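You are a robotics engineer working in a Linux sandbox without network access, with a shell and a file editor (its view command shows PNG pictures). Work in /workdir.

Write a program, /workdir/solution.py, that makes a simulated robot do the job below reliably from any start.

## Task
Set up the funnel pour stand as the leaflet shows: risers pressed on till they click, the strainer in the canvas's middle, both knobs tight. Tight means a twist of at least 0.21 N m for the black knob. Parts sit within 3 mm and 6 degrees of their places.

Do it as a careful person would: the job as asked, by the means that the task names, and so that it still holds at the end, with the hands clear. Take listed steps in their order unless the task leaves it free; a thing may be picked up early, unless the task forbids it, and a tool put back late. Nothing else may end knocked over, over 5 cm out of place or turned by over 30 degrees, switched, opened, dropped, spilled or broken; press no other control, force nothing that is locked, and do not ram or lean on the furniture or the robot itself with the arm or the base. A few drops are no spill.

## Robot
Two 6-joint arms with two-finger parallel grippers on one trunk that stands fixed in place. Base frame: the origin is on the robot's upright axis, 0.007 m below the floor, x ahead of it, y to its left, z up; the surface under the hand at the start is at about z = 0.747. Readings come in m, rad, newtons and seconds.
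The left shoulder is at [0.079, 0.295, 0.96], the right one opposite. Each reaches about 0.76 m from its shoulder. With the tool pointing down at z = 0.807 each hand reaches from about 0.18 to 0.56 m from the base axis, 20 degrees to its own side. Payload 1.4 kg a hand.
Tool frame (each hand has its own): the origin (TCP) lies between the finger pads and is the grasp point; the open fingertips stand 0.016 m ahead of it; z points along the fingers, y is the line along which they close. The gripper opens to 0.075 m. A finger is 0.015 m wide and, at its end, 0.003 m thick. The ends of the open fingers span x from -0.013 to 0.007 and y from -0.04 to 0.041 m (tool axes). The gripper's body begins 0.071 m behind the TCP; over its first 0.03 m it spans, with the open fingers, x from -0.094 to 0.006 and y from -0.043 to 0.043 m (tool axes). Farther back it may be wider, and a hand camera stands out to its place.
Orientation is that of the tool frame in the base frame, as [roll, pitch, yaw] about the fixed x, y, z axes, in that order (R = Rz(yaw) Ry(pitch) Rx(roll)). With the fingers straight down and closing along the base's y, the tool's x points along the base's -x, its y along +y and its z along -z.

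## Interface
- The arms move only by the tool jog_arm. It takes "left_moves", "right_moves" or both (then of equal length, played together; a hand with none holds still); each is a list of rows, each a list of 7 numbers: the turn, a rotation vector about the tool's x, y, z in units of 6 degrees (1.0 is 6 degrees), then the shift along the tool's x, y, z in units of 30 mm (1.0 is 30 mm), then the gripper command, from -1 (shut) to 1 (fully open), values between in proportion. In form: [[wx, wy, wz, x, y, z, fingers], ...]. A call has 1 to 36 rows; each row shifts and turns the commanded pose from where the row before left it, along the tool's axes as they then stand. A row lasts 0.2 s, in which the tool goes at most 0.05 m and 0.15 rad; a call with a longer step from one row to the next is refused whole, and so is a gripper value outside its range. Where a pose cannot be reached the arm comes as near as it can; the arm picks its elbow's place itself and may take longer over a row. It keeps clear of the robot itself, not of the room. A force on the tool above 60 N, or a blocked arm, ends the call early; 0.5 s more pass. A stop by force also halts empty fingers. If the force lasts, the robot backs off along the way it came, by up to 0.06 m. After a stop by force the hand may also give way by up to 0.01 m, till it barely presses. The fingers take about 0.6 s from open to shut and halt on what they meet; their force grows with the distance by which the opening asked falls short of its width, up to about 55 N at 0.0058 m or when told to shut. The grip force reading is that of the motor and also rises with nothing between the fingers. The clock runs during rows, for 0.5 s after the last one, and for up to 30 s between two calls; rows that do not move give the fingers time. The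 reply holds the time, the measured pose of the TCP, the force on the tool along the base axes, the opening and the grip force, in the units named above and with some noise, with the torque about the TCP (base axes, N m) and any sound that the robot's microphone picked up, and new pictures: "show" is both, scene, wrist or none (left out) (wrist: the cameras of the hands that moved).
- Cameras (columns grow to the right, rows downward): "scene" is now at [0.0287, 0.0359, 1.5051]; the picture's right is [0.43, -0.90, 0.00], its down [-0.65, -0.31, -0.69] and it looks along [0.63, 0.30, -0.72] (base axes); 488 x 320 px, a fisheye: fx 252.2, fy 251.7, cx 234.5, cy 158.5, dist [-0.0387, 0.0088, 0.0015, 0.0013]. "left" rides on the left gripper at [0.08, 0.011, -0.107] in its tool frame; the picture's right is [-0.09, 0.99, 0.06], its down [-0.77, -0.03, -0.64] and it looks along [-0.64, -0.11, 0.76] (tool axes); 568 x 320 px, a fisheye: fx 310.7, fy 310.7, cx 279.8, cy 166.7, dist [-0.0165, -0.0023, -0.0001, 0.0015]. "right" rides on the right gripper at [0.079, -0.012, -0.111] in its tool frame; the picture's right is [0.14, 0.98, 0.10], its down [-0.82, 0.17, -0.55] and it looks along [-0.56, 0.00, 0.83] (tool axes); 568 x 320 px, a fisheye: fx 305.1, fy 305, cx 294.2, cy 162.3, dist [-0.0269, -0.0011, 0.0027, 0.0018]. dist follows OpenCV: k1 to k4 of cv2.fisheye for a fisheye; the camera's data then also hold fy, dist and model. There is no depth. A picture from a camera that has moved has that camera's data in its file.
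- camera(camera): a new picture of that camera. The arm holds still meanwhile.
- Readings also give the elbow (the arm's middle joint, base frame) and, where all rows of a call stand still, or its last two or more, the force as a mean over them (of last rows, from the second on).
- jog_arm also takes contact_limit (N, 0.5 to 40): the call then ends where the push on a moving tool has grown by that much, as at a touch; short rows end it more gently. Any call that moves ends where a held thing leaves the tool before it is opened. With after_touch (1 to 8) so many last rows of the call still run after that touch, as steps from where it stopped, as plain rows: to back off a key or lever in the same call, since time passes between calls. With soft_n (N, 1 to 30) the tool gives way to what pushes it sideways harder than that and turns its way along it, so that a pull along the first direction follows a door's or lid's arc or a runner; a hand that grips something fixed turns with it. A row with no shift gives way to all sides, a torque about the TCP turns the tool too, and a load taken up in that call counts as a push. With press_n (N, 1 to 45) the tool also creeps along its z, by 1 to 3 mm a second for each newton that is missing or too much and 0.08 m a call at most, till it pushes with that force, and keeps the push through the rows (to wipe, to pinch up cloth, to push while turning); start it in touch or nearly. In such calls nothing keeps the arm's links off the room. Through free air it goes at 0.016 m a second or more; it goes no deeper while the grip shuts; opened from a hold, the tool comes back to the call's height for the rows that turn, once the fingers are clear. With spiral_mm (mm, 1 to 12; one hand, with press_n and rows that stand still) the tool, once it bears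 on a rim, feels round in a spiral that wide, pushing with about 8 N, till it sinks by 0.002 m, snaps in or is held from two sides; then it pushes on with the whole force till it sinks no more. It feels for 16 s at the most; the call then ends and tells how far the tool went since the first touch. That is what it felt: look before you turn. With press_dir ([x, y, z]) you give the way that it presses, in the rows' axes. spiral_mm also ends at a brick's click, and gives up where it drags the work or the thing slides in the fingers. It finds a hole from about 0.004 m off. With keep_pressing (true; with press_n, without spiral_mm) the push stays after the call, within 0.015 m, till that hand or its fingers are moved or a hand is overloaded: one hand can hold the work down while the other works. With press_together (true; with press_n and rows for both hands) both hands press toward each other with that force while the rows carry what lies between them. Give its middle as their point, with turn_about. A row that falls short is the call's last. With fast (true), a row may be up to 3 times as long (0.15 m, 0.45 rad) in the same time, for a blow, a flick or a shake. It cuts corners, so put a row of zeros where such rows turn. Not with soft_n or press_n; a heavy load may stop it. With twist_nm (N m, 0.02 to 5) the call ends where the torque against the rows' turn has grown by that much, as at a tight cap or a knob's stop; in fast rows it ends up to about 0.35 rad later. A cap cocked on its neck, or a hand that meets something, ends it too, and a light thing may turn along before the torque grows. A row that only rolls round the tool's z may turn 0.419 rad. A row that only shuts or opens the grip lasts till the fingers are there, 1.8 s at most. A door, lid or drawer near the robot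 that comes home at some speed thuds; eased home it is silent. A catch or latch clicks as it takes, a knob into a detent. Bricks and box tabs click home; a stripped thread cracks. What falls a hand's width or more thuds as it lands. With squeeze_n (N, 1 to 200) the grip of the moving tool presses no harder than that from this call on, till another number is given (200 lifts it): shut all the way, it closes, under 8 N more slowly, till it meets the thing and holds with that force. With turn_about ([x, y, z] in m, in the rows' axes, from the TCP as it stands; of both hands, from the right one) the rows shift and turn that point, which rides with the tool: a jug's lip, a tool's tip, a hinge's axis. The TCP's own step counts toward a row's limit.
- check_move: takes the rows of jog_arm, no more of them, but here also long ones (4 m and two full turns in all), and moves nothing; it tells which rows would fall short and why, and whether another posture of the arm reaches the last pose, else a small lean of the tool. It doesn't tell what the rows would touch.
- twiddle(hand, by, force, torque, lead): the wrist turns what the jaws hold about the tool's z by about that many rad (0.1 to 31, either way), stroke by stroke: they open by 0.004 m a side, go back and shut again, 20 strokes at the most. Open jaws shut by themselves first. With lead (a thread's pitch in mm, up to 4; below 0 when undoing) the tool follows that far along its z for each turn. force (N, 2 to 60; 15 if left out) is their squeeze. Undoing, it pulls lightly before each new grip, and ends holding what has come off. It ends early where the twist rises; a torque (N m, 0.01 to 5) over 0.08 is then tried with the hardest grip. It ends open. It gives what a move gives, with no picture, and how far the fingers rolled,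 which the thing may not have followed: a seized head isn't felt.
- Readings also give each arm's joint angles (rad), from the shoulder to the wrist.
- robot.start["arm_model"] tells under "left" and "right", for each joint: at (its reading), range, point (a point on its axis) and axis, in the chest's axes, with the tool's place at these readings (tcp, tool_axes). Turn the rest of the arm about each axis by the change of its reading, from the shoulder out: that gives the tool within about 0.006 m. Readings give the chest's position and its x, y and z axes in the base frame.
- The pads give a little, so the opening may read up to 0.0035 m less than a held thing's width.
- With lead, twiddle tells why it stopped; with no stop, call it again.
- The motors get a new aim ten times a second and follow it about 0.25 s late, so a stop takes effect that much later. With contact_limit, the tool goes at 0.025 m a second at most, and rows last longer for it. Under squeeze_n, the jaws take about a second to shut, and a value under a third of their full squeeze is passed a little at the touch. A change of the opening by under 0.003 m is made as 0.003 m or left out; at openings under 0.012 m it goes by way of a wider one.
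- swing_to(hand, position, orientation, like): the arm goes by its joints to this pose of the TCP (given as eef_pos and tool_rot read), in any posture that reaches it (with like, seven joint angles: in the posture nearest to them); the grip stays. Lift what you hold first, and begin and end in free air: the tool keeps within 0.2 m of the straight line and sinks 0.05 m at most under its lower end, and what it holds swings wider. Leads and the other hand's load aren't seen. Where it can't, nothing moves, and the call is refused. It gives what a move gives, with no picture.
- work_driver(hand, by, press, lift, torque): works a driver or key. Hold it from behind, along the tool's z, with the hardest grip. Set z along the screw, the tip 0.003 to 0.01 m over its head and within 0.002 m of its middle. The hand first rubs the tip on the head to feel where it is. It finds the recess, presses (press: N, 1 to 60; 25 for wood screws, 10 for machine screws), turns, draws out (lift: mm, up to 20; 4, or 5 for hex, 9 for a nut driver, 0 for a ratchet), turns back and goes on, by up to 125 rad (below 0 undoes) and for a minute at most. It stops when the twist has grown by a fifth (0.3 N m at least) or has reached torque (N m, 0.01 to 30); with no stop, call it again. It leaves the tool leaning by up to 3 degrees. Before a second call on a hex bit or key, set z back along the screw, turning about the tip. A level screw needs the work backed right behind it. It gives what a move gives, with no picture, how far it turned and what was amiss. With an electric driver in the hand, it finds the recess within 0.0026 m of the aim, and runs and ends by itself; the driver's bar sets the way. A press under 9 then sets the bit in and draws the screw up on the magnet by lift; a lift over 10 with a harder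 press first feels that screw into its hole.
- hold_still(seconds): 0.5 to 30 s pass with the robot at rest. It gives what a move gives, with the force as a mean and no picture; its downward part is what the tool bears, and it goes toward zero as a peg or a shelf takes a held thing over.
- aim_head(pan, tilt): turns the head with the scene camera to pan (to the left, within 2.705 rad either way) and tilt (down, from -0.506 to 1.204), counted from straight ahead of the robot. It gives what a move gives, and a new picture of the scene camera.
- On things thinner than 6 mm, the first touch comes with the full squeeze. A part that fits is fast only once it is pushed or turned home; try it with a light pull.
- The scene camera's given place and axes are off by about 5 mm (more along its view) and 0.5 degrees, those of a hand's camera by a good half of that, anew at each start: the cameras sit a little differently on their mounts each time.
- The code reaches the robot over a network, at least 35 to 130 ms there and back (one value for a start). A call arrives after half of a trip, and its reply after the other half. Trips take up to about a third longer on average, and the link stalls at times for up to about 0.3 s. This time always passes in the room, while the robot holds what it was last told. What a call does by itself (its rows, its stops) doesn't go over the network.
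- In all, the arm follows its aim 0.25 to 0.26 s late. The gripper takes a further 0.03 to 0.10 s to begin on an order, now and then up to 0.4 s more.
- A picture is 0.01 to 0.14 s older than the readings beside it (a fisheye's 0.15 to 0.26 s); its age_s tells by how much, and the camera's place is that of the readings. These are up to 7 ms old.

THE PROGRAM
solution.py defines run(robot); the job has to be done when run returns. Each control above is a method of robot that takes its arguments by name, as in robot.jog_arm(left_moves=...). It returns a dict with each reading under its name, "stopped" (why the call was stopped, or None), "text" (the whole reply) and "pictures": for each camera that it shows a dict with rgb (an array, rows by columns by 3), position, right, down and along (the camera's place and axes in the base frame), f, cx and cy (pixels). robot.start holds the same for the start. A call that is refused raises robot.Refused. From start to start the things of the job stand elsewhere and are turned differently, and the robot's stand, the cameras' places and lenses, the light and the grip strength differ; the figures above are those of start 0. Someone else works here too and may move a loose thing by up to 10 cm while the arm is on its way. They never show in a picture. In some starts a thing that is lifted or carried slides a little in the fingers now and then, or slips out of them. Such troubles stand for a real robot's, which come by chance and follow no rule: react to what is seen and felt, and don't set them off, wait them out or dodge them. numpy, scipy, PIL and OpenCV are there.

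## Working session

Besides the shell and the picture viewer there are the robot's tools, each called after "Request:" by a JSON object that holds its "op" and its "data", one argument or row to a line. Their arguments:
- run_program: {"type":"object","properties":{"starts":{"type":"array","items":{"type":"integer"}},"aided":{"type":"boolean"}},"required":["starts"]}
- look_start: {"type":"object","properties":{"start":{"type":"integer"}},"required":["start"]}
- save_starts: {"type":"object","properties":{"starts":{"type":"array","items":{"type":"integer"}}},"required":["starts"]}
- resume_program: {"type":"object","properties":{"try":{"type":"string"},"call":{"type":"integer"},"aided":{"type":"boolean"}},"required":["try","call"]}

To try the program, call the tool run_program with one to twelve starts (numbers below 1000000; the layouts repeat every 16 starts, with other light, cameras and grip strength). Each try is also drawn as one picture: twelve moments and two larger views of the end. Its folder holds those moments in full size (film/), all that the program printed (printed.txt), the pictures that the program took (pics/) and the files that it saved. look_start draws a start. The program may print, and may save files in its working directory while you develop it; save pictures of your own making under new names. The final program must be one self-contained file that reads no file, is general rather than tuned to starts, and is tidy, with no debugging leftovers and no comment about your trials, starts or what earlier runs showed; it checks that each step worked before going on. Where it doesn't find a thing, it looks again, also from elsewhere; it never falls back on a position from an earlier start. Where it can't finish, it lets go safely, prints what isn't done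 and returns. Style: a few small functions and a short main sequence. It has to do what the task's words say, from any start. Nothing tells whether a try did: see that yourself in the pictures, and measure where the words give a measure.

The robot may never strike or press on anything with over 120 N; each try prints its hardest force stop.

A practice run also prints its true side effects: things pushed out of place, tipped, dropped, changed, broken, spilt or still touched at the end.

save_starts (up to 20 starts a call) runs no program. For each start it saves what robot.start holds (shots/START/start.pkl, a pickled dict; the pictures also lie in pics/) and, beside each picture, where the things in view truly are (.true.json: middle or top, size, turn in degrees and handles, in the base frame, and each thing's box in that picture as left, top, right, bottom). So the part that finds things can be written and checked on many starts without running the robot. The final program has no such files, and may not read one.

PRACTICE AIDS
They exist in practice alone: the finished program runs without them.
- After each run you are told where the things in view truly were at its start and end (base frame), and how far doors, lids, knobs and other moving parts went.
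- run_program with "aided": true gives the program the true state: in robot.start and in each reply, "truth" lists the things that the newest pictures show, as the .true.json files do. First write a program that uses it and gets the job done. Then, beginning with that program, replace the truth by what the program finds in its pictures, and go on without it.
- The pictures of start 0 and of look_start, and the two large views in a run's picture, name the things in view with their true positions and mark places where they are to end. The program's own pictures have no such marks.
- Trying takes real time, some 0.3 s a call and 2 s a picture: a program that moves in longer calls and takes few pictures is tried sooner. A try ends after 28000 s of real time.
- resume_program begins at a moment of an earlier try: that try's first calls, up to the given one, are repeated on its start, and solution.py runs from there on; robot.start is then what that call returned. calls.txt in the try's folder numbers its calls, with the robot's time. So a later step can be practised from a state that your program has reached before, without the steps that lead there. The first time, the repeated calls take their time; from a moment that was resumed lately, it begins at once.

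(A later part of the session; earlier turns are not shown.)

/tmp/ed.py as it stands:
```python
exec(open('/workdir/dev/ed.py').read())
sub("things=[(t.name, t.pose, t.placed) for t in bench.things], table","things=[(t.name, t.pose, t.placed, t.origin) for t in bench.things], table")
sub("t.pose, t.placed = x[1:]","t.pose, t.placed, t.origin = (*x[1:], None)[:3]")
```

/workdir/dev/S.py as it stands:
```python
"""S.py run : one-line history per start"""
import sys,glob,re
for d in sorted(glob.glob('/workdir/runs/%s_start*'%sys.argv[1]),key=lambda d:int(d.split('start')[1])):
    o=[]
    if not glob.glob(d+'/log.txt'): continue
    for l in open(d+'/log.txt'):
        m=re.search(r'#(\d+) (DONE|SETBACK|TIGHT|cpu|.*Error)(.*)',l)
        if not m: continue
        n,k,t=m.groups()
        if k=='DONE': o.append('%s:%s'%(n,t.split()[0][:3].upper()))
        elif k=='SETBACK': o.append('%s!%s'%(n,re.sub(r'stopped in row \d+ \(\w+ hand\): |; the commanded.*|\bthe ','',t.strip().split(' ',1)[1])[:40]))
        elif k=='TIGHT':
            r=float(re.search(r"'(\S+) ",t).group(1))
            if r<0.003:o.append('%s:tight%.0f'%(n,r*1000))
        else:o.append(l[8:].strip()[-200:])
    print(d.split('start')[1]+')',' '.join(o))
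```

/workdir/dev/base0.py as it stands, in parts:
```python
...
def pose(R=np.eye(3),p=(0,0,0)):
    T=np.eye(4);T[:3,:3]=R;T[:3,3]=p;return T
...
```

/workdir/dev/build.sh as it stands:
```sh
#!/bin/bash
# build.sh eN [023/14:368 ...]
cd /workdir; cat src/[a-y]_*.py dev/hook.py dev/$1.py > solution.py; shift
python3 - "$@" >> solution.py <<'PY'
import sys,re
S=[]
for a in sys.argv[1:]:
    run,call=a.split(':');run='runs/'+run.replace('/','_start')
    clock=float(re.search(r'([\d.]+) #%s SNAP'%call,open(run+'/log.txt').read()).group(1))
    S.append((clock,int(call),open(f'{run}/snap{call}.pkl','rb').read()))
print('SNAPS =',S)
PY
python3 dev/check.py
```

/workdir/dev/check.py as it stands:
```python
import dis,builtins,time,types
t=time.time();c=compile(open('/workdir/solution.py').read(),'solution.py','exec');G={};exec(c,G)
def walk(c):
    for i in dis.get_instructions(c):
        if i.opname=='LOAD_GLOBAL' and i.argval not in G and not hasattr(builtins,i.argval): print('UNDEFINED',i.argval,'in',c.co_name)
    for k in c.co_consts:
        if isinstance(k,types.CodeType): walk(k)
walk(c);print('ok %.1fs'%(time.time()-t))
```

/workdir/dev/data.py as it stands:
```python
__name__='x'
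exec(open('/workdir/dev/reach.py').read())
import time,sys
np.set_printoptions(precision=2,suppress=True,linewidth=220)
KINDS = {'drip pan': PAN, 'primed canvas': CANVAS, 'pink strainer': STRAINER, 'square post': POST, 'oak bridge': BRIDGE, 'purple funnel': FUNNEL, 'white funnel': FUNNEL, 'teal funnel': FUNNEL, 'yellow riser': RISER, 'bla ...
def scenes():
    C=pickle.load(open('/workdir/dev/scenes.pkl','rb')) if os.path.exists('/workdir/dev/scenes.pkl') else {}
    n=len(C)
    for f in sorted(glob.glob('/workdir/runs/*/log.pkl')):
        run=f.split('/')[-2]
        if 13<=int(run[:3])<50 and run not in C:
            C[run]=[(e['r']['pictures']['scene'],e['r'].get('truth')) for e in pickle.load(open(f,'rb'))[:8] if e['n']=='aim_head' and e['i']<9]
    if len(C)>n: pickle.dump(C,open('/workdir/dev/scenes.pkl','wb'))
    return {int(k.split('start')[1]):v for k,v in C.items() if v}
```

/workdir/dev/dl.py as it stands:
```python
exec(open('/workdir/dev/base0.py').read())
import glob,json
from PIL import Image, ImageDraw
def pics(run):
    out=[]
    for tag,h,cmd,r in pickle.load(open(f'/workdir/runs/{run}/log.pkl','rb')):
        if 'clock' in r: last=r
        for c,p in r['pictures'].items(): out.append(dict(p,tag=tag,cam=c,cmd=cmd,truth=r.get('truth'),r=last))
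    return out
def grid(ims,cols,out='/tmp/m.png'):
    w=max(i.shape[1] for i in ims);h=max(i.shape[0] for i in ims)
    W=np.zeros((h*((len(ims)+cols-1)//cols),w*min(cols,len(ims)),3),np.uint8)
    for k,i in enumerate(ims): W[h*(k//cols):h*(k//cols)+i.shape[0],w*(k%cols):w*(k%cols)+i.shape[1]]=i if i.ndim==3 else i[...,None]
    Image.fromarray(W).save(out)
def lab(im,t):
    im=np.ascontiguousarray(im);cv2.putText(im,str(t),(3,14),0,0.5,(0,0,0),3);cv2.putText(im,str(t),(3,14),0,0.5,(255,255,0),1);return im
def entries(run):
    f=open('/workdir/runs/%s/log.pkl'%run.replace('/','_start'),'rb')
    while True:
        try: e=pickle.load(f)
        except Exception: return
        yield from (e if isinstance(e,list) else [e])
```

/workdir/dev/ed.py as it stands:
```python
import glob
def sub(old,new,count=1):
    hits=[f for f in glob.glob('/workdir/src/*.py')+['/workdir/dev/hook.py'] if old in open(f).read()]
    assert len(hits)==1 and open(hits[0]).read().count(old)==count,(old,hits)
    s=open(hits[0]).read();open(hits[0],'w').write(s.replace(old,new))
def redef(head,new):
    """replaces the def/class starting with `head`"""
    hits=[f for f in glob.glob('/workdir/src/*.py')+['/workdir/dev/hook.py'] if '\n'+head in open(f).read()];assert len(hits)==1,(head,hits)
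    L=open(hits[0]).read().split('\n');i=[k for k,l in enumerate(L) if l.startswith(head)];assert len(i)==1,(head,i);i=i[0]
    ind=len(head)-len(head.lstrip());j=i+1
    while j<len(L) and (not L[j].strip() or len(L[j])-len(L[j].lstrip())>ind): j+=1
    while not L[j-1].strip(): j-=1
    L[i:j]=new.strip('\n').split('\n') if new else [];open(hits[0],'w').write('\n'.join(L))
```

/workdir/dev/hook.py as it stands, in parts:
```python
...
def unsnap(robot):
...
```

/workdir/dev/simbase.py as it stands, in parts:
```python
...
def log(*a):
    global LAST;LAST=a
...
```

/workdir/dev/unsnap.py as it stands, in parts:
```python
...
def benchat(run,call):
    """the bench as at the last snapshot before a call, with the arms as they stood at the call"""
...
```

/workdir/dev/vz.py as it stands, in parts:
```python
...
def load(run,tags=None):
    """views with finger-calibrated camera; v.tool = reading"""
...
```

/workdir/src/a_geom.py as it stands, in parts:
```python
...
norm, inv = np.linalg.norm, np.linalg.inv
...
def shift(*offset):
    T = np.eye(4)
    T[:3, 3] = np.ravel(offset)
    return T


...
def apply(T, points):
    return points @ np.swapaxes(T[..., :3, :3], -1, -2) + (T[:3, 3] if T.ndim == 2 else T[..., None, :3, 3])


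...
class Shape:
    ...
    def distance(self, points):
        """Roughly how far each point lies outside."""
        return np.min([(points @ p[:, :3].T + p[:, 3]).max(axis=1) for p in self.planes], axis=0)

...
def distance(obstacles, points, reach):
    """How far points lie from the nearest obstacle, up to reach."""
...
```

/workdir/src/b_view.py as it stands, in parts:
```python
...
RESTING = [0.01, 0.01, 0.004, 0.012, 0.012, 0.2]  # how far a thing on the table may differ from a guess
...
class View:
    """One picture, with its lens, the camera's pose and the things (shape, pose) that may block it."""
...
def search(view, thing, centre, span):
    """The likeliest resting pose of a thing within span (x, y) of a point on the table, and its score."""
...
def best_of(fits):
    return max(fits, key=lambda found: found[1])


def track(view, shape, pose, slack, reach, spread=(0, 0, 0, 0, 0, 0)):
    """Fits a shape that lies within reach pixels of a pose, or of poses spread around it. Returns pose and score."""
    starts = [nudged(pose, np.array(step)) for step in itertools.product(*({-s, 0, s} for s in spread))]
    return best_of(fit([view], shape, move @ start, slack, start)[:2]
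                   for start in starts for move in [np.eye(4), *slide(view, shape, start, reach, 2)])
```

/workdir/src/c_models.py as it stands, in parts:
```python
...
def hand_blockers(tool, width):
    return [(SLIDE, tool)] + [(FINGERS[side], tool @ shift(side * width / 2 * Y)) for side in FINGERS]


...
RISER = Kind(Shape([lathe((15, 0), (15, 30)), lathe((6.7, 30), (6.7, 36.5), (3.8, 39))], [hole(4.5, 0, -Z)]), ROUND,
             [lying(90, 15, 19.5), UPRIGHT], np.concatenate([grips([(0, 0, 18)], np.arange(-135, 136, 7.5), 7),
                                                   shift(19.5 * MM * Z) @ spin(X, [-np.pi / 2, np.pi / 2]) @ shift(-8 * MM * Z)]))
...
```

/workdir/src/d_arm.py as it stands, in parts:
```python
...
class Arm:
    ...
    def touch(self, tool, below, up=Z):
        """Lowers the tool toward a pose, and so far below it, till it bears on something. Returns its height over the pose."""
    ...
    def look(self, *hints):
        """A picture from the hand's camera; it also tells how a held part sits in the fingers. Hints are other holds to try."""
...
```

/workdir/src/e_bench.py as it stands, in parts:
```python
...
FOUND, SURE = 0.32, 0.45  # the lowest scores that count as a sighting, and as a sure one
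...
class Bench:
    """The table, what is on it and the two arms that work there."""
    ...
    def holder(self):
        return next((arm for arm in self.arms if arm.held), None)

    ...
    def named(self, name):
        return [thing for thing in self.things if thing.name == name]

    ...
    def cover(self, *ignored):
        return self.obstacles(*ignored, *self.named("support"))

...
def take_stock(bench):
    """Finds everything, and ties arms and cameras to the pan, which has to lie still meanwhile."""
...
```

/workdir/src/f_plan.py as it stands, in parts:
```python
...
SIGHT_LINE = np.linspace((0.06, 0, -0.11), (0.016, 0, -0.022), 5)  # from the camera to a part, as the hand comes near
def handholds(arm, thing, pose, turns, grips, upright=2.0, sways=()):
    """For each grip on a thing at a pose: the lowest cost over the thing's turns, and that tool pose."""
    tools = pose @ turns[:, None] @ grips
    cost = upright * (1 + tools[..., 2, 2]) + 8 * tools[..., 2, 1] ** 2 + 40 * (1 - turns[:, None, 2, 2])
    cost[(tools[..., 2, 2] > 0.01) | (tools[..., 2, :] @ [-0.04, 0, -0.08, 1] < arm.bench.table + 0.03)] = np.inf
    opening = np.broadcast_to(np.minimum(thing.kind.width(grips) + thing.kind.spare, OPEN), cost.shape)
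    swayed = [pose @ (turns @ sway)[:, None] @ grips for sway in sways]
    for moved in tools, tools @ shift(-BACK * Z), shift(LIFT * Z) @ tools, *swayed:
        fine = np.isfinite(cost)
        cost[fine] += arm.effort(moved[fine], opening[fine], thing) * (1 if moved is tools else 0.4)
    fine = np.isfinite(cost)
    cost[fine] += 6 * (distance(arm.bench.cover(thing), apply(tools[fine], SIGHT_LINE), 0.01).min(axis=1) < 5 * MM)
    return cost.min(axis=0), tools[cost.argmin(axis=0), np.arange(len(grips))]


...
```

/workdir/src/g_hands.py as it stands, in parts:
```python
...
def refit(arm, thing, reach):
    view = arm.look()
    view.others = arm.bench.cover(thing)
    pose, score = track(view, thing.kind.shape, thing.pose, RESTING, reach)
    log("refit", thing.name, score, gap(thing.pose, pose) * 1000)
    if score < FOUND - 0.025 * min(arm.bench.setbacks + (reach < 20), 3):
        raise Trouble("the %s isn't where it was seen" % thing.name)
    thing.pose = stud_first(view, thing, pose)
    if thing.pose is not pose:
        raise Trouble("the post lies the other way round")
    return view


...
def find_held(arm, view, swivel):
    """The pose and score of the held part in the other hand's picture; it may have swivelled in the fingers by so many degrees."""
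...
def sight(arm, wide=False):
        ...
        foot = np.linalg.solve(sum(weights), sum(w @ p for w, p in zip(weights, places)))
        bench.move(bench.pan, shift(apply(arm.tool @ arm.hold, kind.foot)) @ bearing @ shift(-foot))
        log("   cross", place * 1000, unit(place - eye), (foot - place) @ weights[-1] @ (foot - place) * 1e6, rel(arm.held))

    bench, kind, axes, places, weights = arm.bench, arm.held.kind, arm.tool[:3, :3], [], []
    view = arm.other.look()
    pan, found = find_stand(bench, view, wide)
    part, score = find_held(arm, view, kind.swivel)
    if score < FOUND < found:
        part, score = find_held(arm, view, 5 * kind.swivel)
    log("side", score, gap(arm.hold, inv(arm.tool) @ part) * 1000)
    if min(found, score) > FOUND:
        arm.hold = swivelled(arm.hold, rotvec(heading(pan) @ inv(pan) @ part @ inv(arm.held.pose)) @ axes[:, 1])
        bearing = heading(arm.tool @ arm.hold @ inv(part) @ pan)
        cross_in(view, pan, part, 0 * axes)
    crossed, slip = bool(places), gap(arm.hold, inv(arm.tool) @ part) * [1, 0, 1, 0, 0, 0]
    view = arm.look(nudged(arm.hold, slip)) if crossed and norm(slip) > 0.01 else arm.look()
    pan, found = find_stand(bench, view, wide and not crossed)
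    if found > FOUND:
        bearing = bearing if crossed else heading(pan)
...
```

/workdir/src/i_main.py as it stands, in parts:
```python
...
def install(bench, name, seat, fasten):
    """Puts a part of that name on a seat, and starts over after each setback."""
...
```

```bash
cd /workdir && python3 dev/S.py 066; cat dev/par.sh; cat dev/sim.py 2>/dev/null | head -60; cat dev/unsnap.py; ls runs/066_start70 | head -30
```

```text
64) 168:RIS 284:RIS 387:RIS 472:RIS 490!held thing left tool 515!held thing left tool 537:tight-4 618:CAN 734:STR 831:POS 923:POS 1002:BRI 1079:KNO 1268:KNO 1551:PUR 1955!funnel white funnel isn't to be found 2052!funnel white funnel isn't to be found 2086:tight-2 2089:tight2 2149!funnel white funnel isn't to be found 2183:tight-3 2186:tight2 2212!funnel no hand can bring white funnel to 2223!funnel no hand can bring white funnel to 2234!funnel no hand can bring white funnel to 2245!funnel no hand can bring white funnel to 2250 cpu 464 MB 245
65) 212:RIS 345:RIS 448:RIS 581:RIS 622:CAN 670:STR 779:POS 877:POS 956:BRI 1030:KNO 1430:KNO 1635:PUR 1695:WHI 1754:TEA 1756 cpu 274 MB 221
66) 205:RIS 342:RIS 433:RIS 558:RIS 649:CAN 717:STR 775:POS 810:tight1 888:POS 960:BRI 1049:KNO 1417:KNO 1798:PUR 1913:WHI 2012:TEA 2014 cpu 260 MB 237
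67) 211:RIS 232!fingers missed riser 329:RIS 445:RIS 560:RIS 604:CAN 652:STR 717:POS 848:POS 974:BRI 1079:KNO 1255:KNO 1437:PUR 1510:WHI 1564:TEA 1566 cpu 273 MB 194
68) 168:RIS 261:RIS 346:RIS 468:RIS 517:CAN 579:STR 635:POS 726:POS 795:BRI 922:KNO 1156:KNO 1516:PUR 1598:WHI 1686:TEA 1688 cpu 220 MB 194
69) 191:RIS 302:RIS 428:RIS 573:RIS 613:CAN 689:STR 750:POS 853:POS 916:BRI 995:KNO 1352:KNO 1539:PUR 1617:WHI 1687:TEA 1689 cpu 248 MB 287
70) 238:RIS 370:RIS 476:RIS 487!riser isn't where it was seen 498!riser isn't where it was seen 509!riser isn't where it was seen 520!riser isn't where it was seen 531!riser isn't where it was seen 542!riser isn't where it was seen 734:RIS 781:CAN 821:STR 940:POS 980!post isn't where it was seen 1047:POS 1104:BRI 1236:KNO 1439:KNO 1738:PUR 1813:WHI 1862:TEA 1864 cpu 370 MB 195
71) 198:RIS 315:RIS 413:RIS 546:RIS 594:CAN 638:STR 792:POS 904:POS 970:BRI 1059:KNO 1498:KNO 1877:PUR 1973:WHI 2052:TEA 2054 cpu 235 MB 232
72) 193:RIS 287:RIS 419:RIS 542:RIS 597:CAN 660:STR 721:POS 779:POS 859:BRI 936:KNO 1332:KNO 1556:PUR 1618:WHI 1699:TEA 1701 cpu 234 MB 200
74) 193:RIS 336:RIS 421:RIS 539:RIS 586:CAN 627:STR 816:POS 888:POS 949:BRI 1092:KNO 1136!held thing left tool 1461:KNO 1837:PUR 1915:WHI 1976:TEA 1978 cpu 266 MB 224
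75) 250:RIS 354:RIS 431!riser isn't where it was seen 506:RIS 598:RIS 651:CAN 702:STR 804:POS 872:POS 955:BRI 1023:KNO 1194:KNO 1522:PUR 1588:WHI 1652:TEA 1654 cpu 242 MB 194
77) 129!riser isn't where it was seen 192:RIS 276:RIS 392:RIS 475:RIS 520:CAN 596:STR 656:POS 724:POS 782:BRI 862:KNO 1216:KNO 1403:PUR 1467:WHI 1519:TEA 1521 cpu 229 MB 197
#!/bin/bash
cd /workdir; export OMP_NUM_THREADS=1; f=$1; shift; echo $@ | xargs -n $(( ($# + 1) / 2 )) -P 2 python3 dev/$f.py 2>&1
exec(open('/workdir/dev/simbase.py').read())
for s in map(int,sys.argv[1:]):
    b=mkbench(s);o=f'{s}:';t0=time.time()
    for name,seat in seats(b):
        c=[t for t in b.named(name) if not t.placed]
        th=min(c, key=lambda t: awkwardness(b,t));kind=th.kind
        goal=b.pan.pose@seat;o+=' '+name[:2]+':'
        for k in range(6):
            th.badly_held=awkwardness(b,th)>20;o+='P'*int(th.badly_held)
            try: arm,grip,grasp,nxt,last=plan(b,th,goal)
            except Trouble:
                o+=f'FAIL{th.centre[:2]}';break
            o+=arm.name[0].upper()+('%.0f'%LAST[7]);th.pose=nxt
            if not last and kind is RISER and nxt[2,2]>.8: th.pose=shift(*nxt[:2,3],b.table)
            if last:o+='/%d'%(np.arccos(-LAST[16][2])/DEG+.5);break
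        th.pose=goal;th.placed=True
    print(o,'%.0fs'%(time.time()-t0),flush=True)
exec(open('/workdir/dev/simbase.py').read())
import re
def benchat(run,call):
    """the bench as at the last snapshot before a call, with the arms as they stood at the call"""
    d='/workdir/runs/'+run.replace('/','_start');n=max(int(f.split('snap')[1][:-4]) for f in glob.glob(d+'/snap*.pkl') if int(f.split('snap')[1][:-4])<=call)
    S=pickle.load(open(f'{d}/snap{n}.pkl','rb'));b=Bench(Fake(0));b.things += [Thing('support', k, WOOD) for k in (REST, TRESTLE)]
    for t, x in zip(b.things, S['things']): t.pose, t.placed, t.origin = (*x[1:], None)[:3]
    b.table,b.top,b.head_error=S['table'],S['top'],S['off']
    for a,dd in zip(b.arms,S['arms']): a.__dict__.update(dd); a.held = a.held and b.things[a.held]
    return b
calls.txt
film
film.png
log.pkl
log.txt
pics
printed.txt
snap1009.pkl
snap1047.pkl
snap1062.pkl
snap1104.pkl
snap1168.pkl
snap1236.pkl
snap1298.pkl
snap1439.pkl
snap1699.pkl
snap1738.pkl
snap1754.pkl
snap181.pkl
snap1813.pkl
snap1828.pkl
snap1862.pkl
snap238.pkl
snap341.pkl
snap370.pkl
snap429.pkl
snap476.pkl
snap655.pkl
snap734.pkl
snap749.pkl
```

```bash
cd /workdir && cat dev/simbase.py | head -50; cat dev/rd.py; cat > /tmp/t70.py <<'E'
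exec(open('/workdir/dev/unsnap.py').read())
b=benchat('066/70',479)
f=open('/workdir/runs/066_start70/log.pkl','rb')
while True:
    e=pickle.load(f)
    if e['i']==479: break
for t,(n,p) in zip(b.things,e['after']): t.pose=p
th=[t for t in b.named('riser') if not t.placed][0];arm=b.arms[0];kind=RISER
print(th.centre,[ (t.name,t.centre) for t in b.things if norm(t.centre-th.centre)<.16])
tools=th.pose@kind.spins[:,None]@kind.grips
rows=[]
for i,s in enumerate(kind.spins):
    c,T=handholds(arm,th,th.pose,s[None],kind.grips)
    for g in np.flatnonzero(np.isfinite(c)):
        rows.append((c[g],i,g,T[g][:3,2],T[g][:3,0],distance(b.cover(th),apply(T[g],SIGHT_LINE),0.03)*1000))
for r in sorted(rows,key=lambda r:r[0])[:12]: print(*r)
E
python3 /tmp/t70.py
```

```text
exec(open('/workdir/dev/data.py').read())
class Fake:
    def __init__(s,k): s.start=pickle.load(open(f'/workdir/shots/{k}/start.pkl','rb'))
SC=scenes()
def mkbench(s):
    b=Bench(Fake(s));T={(t['name'],tuple(t['centre'])):t for p,tt in SC[s] for t in tt}
    for t in T.values():
        c=[th for th in b.things if th.name in t['name'] and th.pose is None]
        if c:c[0].pose=true_pose(t,c[0].kind)
    b.table=b.pan.pose[2,3];b.pan.placed=True;D=dict(pickle.load(open(f'/workdir/dev/det{s}.pkl','rb')))
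    for th in b.things:
        if th.pose is None: th.pose=shift(gap(D['drip pan'],b.pan.pose)[:3])@D[th.name];th.pose[2,3]=b.table
    for name, kind in ("canvas", REST), ("bridge", TRESTLE):
        part, = b.named(name);b.things.append(Thing("support", kind, None));b.things[-1].pose = part.pose @ inv(part.kind.rests[0])
    H=ConvexHull([t.centre[:2] for t in b.things]).equations;g=np.mgrid[.2:.7:.02,-.6:.6:.02,1:2].reshape(3,-1).T
    g=g[(g@H.T).max(1)<0]*[1,1,b.table];b.top=g[BRIDGE.shape.distance(apply(inv(part.pose),g))>.045,:2]
    return b
def seats(b):
    far = lambda seats: sorted(seats, key=lambda s: -(b.pan.pose @ s)[0, 3])
    return [('riser', s) for s in far([shift(x * .042, y * .042, .0085) for x in (1, -1) for y in (1, -1)])]+[(n,shift(x*MM,0,z*MM)) for n,x,z in [('canvas',0,38.5),('strainer',0,55.5),('post',125,8.5),('post',-125,8.5),('bridge',0,134.5),('knob',125,144.5),('knob',-125,144.5),('purple funnel',-56,119),('white funnel',0,119),('teal funnel',56,119)]]
def log(*a):
    global LAST;LAST=a
ROOM={}
exec(open('/workdir/dev/vz.py').read())
import sys
np.set_printoptions(precision=1,suppress=True,linewidth=200)
L=entries(sys.argv[1]);h=sys.argv[2];a,b=map(int,sys.argv[3:5])
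for e in L:
    r=e['r']
    if a<=e['i']<=b and h+'_eef_pos' in r:
        T=[(np.array(t['centre'])*1000,t['yaw'],t['tilt']) for t in r.get('truth') or [] if len(sys.argv)>5 and sys.argv[5] in t['name'] and norm(np.array(t['centre'])-r[h+'_eef_pos'])<.1]
        print(e['i'],e['n'][:5],'t%.1f'%r['clock'],np.array(r[h+'_eef_pos'])*1000,'F',np.array(r[h+'_wrist_force']),'M',r[h+'_moment'],'w',r[h+'_gripper_width'],r[h+'_gripper_force'],*T[:1])
[ 0.66 -0.12  0.75] [('funnel stand', array([ 0.52, -0.1 ,  0.77])), ('riser', array([ 0.66, -0.12,  0.75])), ('knob', array([ 0.64, -0.23,  0.75]))]
10.080557043931325 0 38 [ 0.58  0.41 -0.71] [-0.58 -0.41 -0.71] [ 9.56  0.89  1.05 15.97 30.  ]
```

```bash
cd /workdir && cat dev/vz.py | head -40; cat > /tmp/t70b.py <<'E'
exec(open('/workdir/dev/unsnap.py').read())
np.set_printoptions(precision=1,suppress=True)
b=benchat('066/70',479)
f=open('/workdir/runs/066_start70/log.pkl','rb')
while True:
    e=pickle.load(f)
    if e['i'] in (484,487,498,509,520,531,542,553):
        for t,(n,p) in zip(b.things,e['things']): t.pose=p
        th=[t for t in b.named('riser') if not t.placed][0]
        v=View(e['r']['pictures']['right']);v.pose=e['pose'];v.blockers=hand_blockers(e['tool'],e['width'])
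        o=[]
        for sink in 0,0.008,0.016,1:
            v.others=[(s,shift(-sink*Z)@p) for s,p in b.cover(th)]
            p,s=track(v,RISER.shape,th.pose,RESTING,40 if e['i']!=487 else 12)
            o+=['%.2f'%s,apply(p,RISER.shape.centre)*1000]
        print(e['i'],*o)
    if e['i']>560: break
E
python3 /tmp/t70b.py
```

```text
exec(open('/workdir/dev/dl.py').read())
fk0,ik0=fk,ik
import os
for f in sorted(glob.glob('/workdir/src/[a-y]_*.py')): exec(compile(open(f).read(),f,'exec'))
def draw(view,items,scale=2,crop=None,gamma=0.8,flip=True):
    im=cv2.resize(((view.rgb/255)**gamma*255).astype(np.uint8),None,fx=scale,fy=scale,interpolation=cv2.INTER_CUBIC)
    cols=[(255,0,0),(0,255,0),(0,80,255),(255,0,255),(0,255,255)]
    for k,(sh,T) in enumerate(items):
        _,uv,n,l=view.outline(sh,T)
        for u,nn,ll in zip(uv,n,l):
            t=np.array([nn[1],-nn[0]])*ll*0.2
            a,b=[tuple(int(round(x*16)) for x in (u+s*t+0.5)*scale-0.5) for s in(-1,1)]
            cv2.line(im,a,b,cols[k%5],1,cv2.LINE_AA,4)
    if crop is not None:
        c=(view.project(np.asarray(crop[0]))+.5)*scale;r=int(crop[1]*scale)
        im=cv2.getRectSubPix(im,(2*r,2*r),(float(int(c[0]))+.5,float(int(c[1]))+.5))
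    return np.ascontiguousarray(im[::-1,::-1]) if flip and view.size[0]==568 else im
def tpose(t): return shift(t['centre'])@turn(Z*t['yaw']*DEG)
def rrect(a,b,r,z):
    return np.array([[sx*(a-r)+r*np.cos(t),sy*(b-r)+r*np.sin(t),z] for k,(sx,sy) in enumerate([(1,1),(-1,1),(-1,-1),(1,-1)]) for t in k*np.pi/2+np.linspace(0,np.pi/2,5)])
from scipy.spatial import cKDTree
def bundle(make,par,D,fixed=(),widths=(4,4,3,3,2,2,1.5,1.5,1.2,1.2,1,1),slack=[.02]*3+[.1]*3,sig=3.0):
    """D: list of [views, pose, prior]"""
    keys=[k for k in par if k not in fixed];par=dict(par)
    for w in widths:
        S=make(**par);dP=[]
        for k in keys:
            S2=make(**dict(par,**{k:par[k]+0.002}));d=(S2.points[cKDTree(S2.points).query(S.points)[1]]-S.points)/0.002
            d[norm(d,axis=1)>0.004]=0;dP.append(d)
        tree=cKDTree(S.points);H=np.eye(len(keys))/sig**2;g=np.zeros(len(keys));sc=[]
        for d in D:
            d[1],s,_=fit(d[0],S,d[1],slack,d[2] if len(d)>2 else None,(w,));sc.append(s);T=d[1]
            A=np.zeros((6+len(keys),)*2);A[:6,:6]=np.diag(1/np.square(slack));b=np.zeros(len(A))
            if len(d)>2:b[:6]=A[:6,:6]@gap(T,d[2])
            for v in d[0]:
                e=Edges(v,S,T,int(2*w+2));B=inv(v.pose)
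                if not len(e.uv):continue
                idx=tree.query(e.points)[1]
                J=[e.travel(B@nudged(T,1e-5*x))/1e-5 for x in np.eye(6)]
                J+=[((v.project(apply(T,e.points+0.01*x[idx]))-e.uv)*e.normals).sum(1)/0.01 for x in dP]
484 0.61 [ 652.6 -116.3  748.9] 0.66 [ 652.9 -115.9  748.3] 0.65 [ 652.9 -115.6  748.3] 0.47 [ 653.6 -115.2  748.2]
487 0.00 [ 652.6 -116.3  748.9] 0.00 [ 652.6 -116.3  748.9] 0.66 [ 651.5 -116.2  748.1] 0.38 [ 641.  -121.5  749.8]
498 0.00 [ 648.2 -118.8  754.3] 0.57 [ 642.4 -119.3  750.7] 0.67 [ 650.1 -115.3  748.6] 0.43 [ 650.2 -115.   748.6]
509 0.22 [ 645.6 -116.1  754. ] 0.64 [ 641.6 -119.1  750.4] 0.65 [ 649.9 -114.1  748. ] 0.48 [ 651.1 -113.3  747.8]
520 0.01 [ 647.7 -119.8  753.8] 0.57 [ 641.7 -119.3  750.3] 0.67 [ 649.3 -115.1  748.1] 0.46 [ 651.2 -113.4  747.6]
531 0.01 [ 648.7 -119.9  754.3] 0.63 [ 642.2 -120.4  750.6] 0.66 [ 650.4 -116.1  748.5] 0.45 [ 651.5 -115.1  748.2]
542 0.21 [ 646.3 -115.7  754.2] 0.65 [ 641.9 -118.5  750.5] 0.66 [ 650.1 -113.7  748.3] 0.47 [ 651.3 -112.7  748. ]
553 0.59 [ 650.3 -116.2  748.4] 0.60 [ 651.7 -115.   747.6] 0.61 [ 651.7 -115.   747.7] 0.61 [ 651.7 -115.   747.7]
```

```bash
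cd /workdir && cat > /tmp/e1.py <<'E'
exec(open('/workdir/dev/ed.py').read())
sub('''    if score < FOUND < found:
        part, score = find_held(arm, view, 5 * kind.swivel)
''','''    if score < FOUND < found:
        swung = find_held(arm, view, 5 * kind.swivel)
        part, score = swung if swung[1] > SURE else (part, score)
''')
sub('''    view = arm.look()
    view.others = arm.bench.cover(thing)
    pose, score = track(view, thing.kind.shape, thing.pose, RESTING, reach)
    log("refit"''','''    def behind_cover(sink):
        view.others = [(shape, shift(-sink * Z) @ pose) for shape, pose in arm.bench.cover(thing)]
        return track(view, thing.kind.shape, thing.pose, RESTING, reach)

    view = arm.look()
    pose, score = behind_cover(0)
    if score < FOUND:  # what stands in front may hide less than it is thought to
        pose, score = best_of([(pose, score), behind_cover(0.016)])
    log("refit"''')
sub('''cost[fine] += 6 * (distance(''','''cost[fine] += (6 + 3 * arm.bench.setbacks) * (distance(''')
E
python3 /tmp/e1.py && dev/build.sh full && cp -r src /tmp/src_bak10 && df -h /workdir | tail -1 && du -sh runs
```

```text
ok 1.3s
/dev/vda        252G   21G   61G  26% /
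19G	runs
```

```bash
cd /workdir && cat > dev/strip.py <<'E'
"""Builds the tidy program from src: python3 dev/strip.py OUT"""
import ast, glob, re, sys
src = "\n\n\n".join(open(f).read().strip("\n") for f in sorted(glob.glob('/workdir/src/[a-y]_*.py'))) + "\n"
def sub(old, new):
    global src
    assert src.count(old) == 1, (src.count(old), old)
    src = src.replace(old, new)
lines = src.split("\n")
drop = set()
for node in ast.walk(ast.parse(src)):
    if isinstance(node, ast.Expr) and isinstance(node.value, ast.Call) and getattr(node.value.func, 'id', '') in ('log', 'snap'):
        drop |= set(range(node.lineno - 1, node.end_lineno))
src = "\n".join(l for i, l in enumerate(lines) if i not in drop and not re.search(r'\bROOM\[|\bSTATE\b', l))
exec(open('/workdir/dev/strip_subs.py').read())
assert not re.search(r'\b(log|snap|unsnap)\(', src.replace('np.log(', '')), 'leftover'
open(sys.argv[1], 'w').write(src)
E
cat > dev/strip_subs.py <<'E'
sub("            used = (1, 1, 1)\n", "")
sub("    height = arm.touch(tool, 0.01)\n", "    arm.touch(tool, 0.01)\n")
sub("""        try:
            if bench.setbacks and not thing.perched:""", """        with suppress(Trouble, bench.robot.Refused):
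            if bench.setbacks and not thing.perched:""")
sub("        except (Trouble, bench.robot.Refused) as trouble:\n", "")
sub("""unsnap(robot) if robot.start["clock"] > 5 else Bench(robot)""", "Bench(robot)")
sub("""        if not bench.pan.placed:
            take_stock(bench)""", "        take_stock(bench)")
sub("""                if not any(t.placed and norm(apply(bench.pan.pose, place) - t.pose[:3, 3]) < 0.01 for t in bench.named(name)):
                    install(""", "                install(")
E
python3 dev/strip.py /tmp/tidy.py && wc /tmp/tidy.py && python3 -m pyflakes /tmp/tidy.py 2>&1 | head; tail -75 /tmp/tidy.py; awk '{ if (length($0)>140) n++ } END {print n}' /tmp/tidy.py
```

```text
 1775 12250 93814 /tmp/tidy.py
python3.13: No module named pyflakes
            if thing.centre[0] > 0.45 and awkwardness(bench, thing) > 45 and not len(pinches(bench, thing)):
                rake(bench, thing)
                continue
            arm, grip, grasp, _, _ = plan(bench, thing, bench.pan.pose @ seat)
            pick(arm, thing, grip, grasp)
        bench.holder.look()
        arm, _, _, pose, last = plan(bench, thing, bench.pan.pose @ seat)
        if last:
            return arm, inv(bench.pan.pose) @ pose
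        set_down(arm, pose)
    raise Trouble("no good hold on the %s" % thing.name)


def recover(bench, put_back):
    """After a setback: gets the hands clear and finds the stand anew."""
    for arm in bench.arms:
        if not arm.away:
            arm.relax()
            if arm.held and (arm.opening or arm.width < 0.008):
                arm.held.pose, arm.held = arm.tool @ arm.hold, None
            if not (arm.held or arm.opening):
                arm.grip(arm.width + 0.014)
            arm.move(shift(0.03 * Z) @ arm.tool if arm.held else arm.tool @ shift(-BACK * Z))
    if bench.holder and put_back:
        set_down(bench.holder, bench.holder.held.origin)
    survey_stand(bench)


def install(bench, name, seat, fasten):
    """Puts a part of that name on a seat, and starts over after each setback."""
    thing = bench.holder and bench.holder.held
    for bench.setbacks in range(8):
        with suppress(Trouble, bench.robot.Refused):
            if bench.setbacks and not thing.perched:
                recover(bench, bench.setbacks % 2 == 0 and thing.kind is not CANVAS)
            if not (bench.holder or thing and thing.perched):
                thing = min((t for t in bench.named(name) if not t.placed), key=lambda t: awkwardness(bench, t))
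            arm, turned = bring(bench, thing, seat)
            bench.clicked = False
            fasten(arm, turned)
            let_go(arm)
            if thing.kind is KNOB or thing.kind is RISER and bench.clicked or is_seated(bench, thing, seat):
                if thing.kind is RISER and not bench.clicked:
                    bench.doubts.append("a riser stands on its peg, but didn't click")
                thing.pose, thing.placed = nearest(bench.pan.pose @ seat @ thing.kind.turns, thing.pose), True
                return
    raise Trouble("the %s isn't in its place" % name)


def finish_knobs(bench):
    for bench.setbacks in range(5):
        with suppress(Trouble, bench.robot.Refused):
            if bench.setbacks:
                recover(bench, False)
            if bench.loose_knob:
                tighten_first_knob(bench)
            return
    raise Trouble("a knob isn't tight")


def run(robot):
    bench = Bench(robot)
    try:
        take_stock(bench)
        for name, places, fasten in STEPS:
            for place in sorted(np.multiply(places, MM), key=lambda place: -apply(bench.pan.pose, place)[0]):
                install(bench, name, shift(place), fasten)
            finish_knobs(bench)
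        print("Not finished: %s." % "; ".join(bench.doubts) if bench.doubts else "The stand is set up.")
    except (Failure, robot.Refused) as failure:
        print("Not finished: %s. Not in place: %s." % (failure, ", ".join(t.name for t in bench.things if t.kind.grips is not None and not t.placed)))
        with suppress(Failure, robot.Refused):
            recover(bench, True)
    with suppress(Failure, robot.Refused):
        bench.use(None)
15
```

```bash
cd /workdir && cat >> dev/strip_subs.py <<'E'
sub("thing = bench.holder and bench.holder.held", "thing = None")
E
python3 dev/strip.py /tmp/tidy.py; dev/build.sh full
```

```text
ok 1.4s
```

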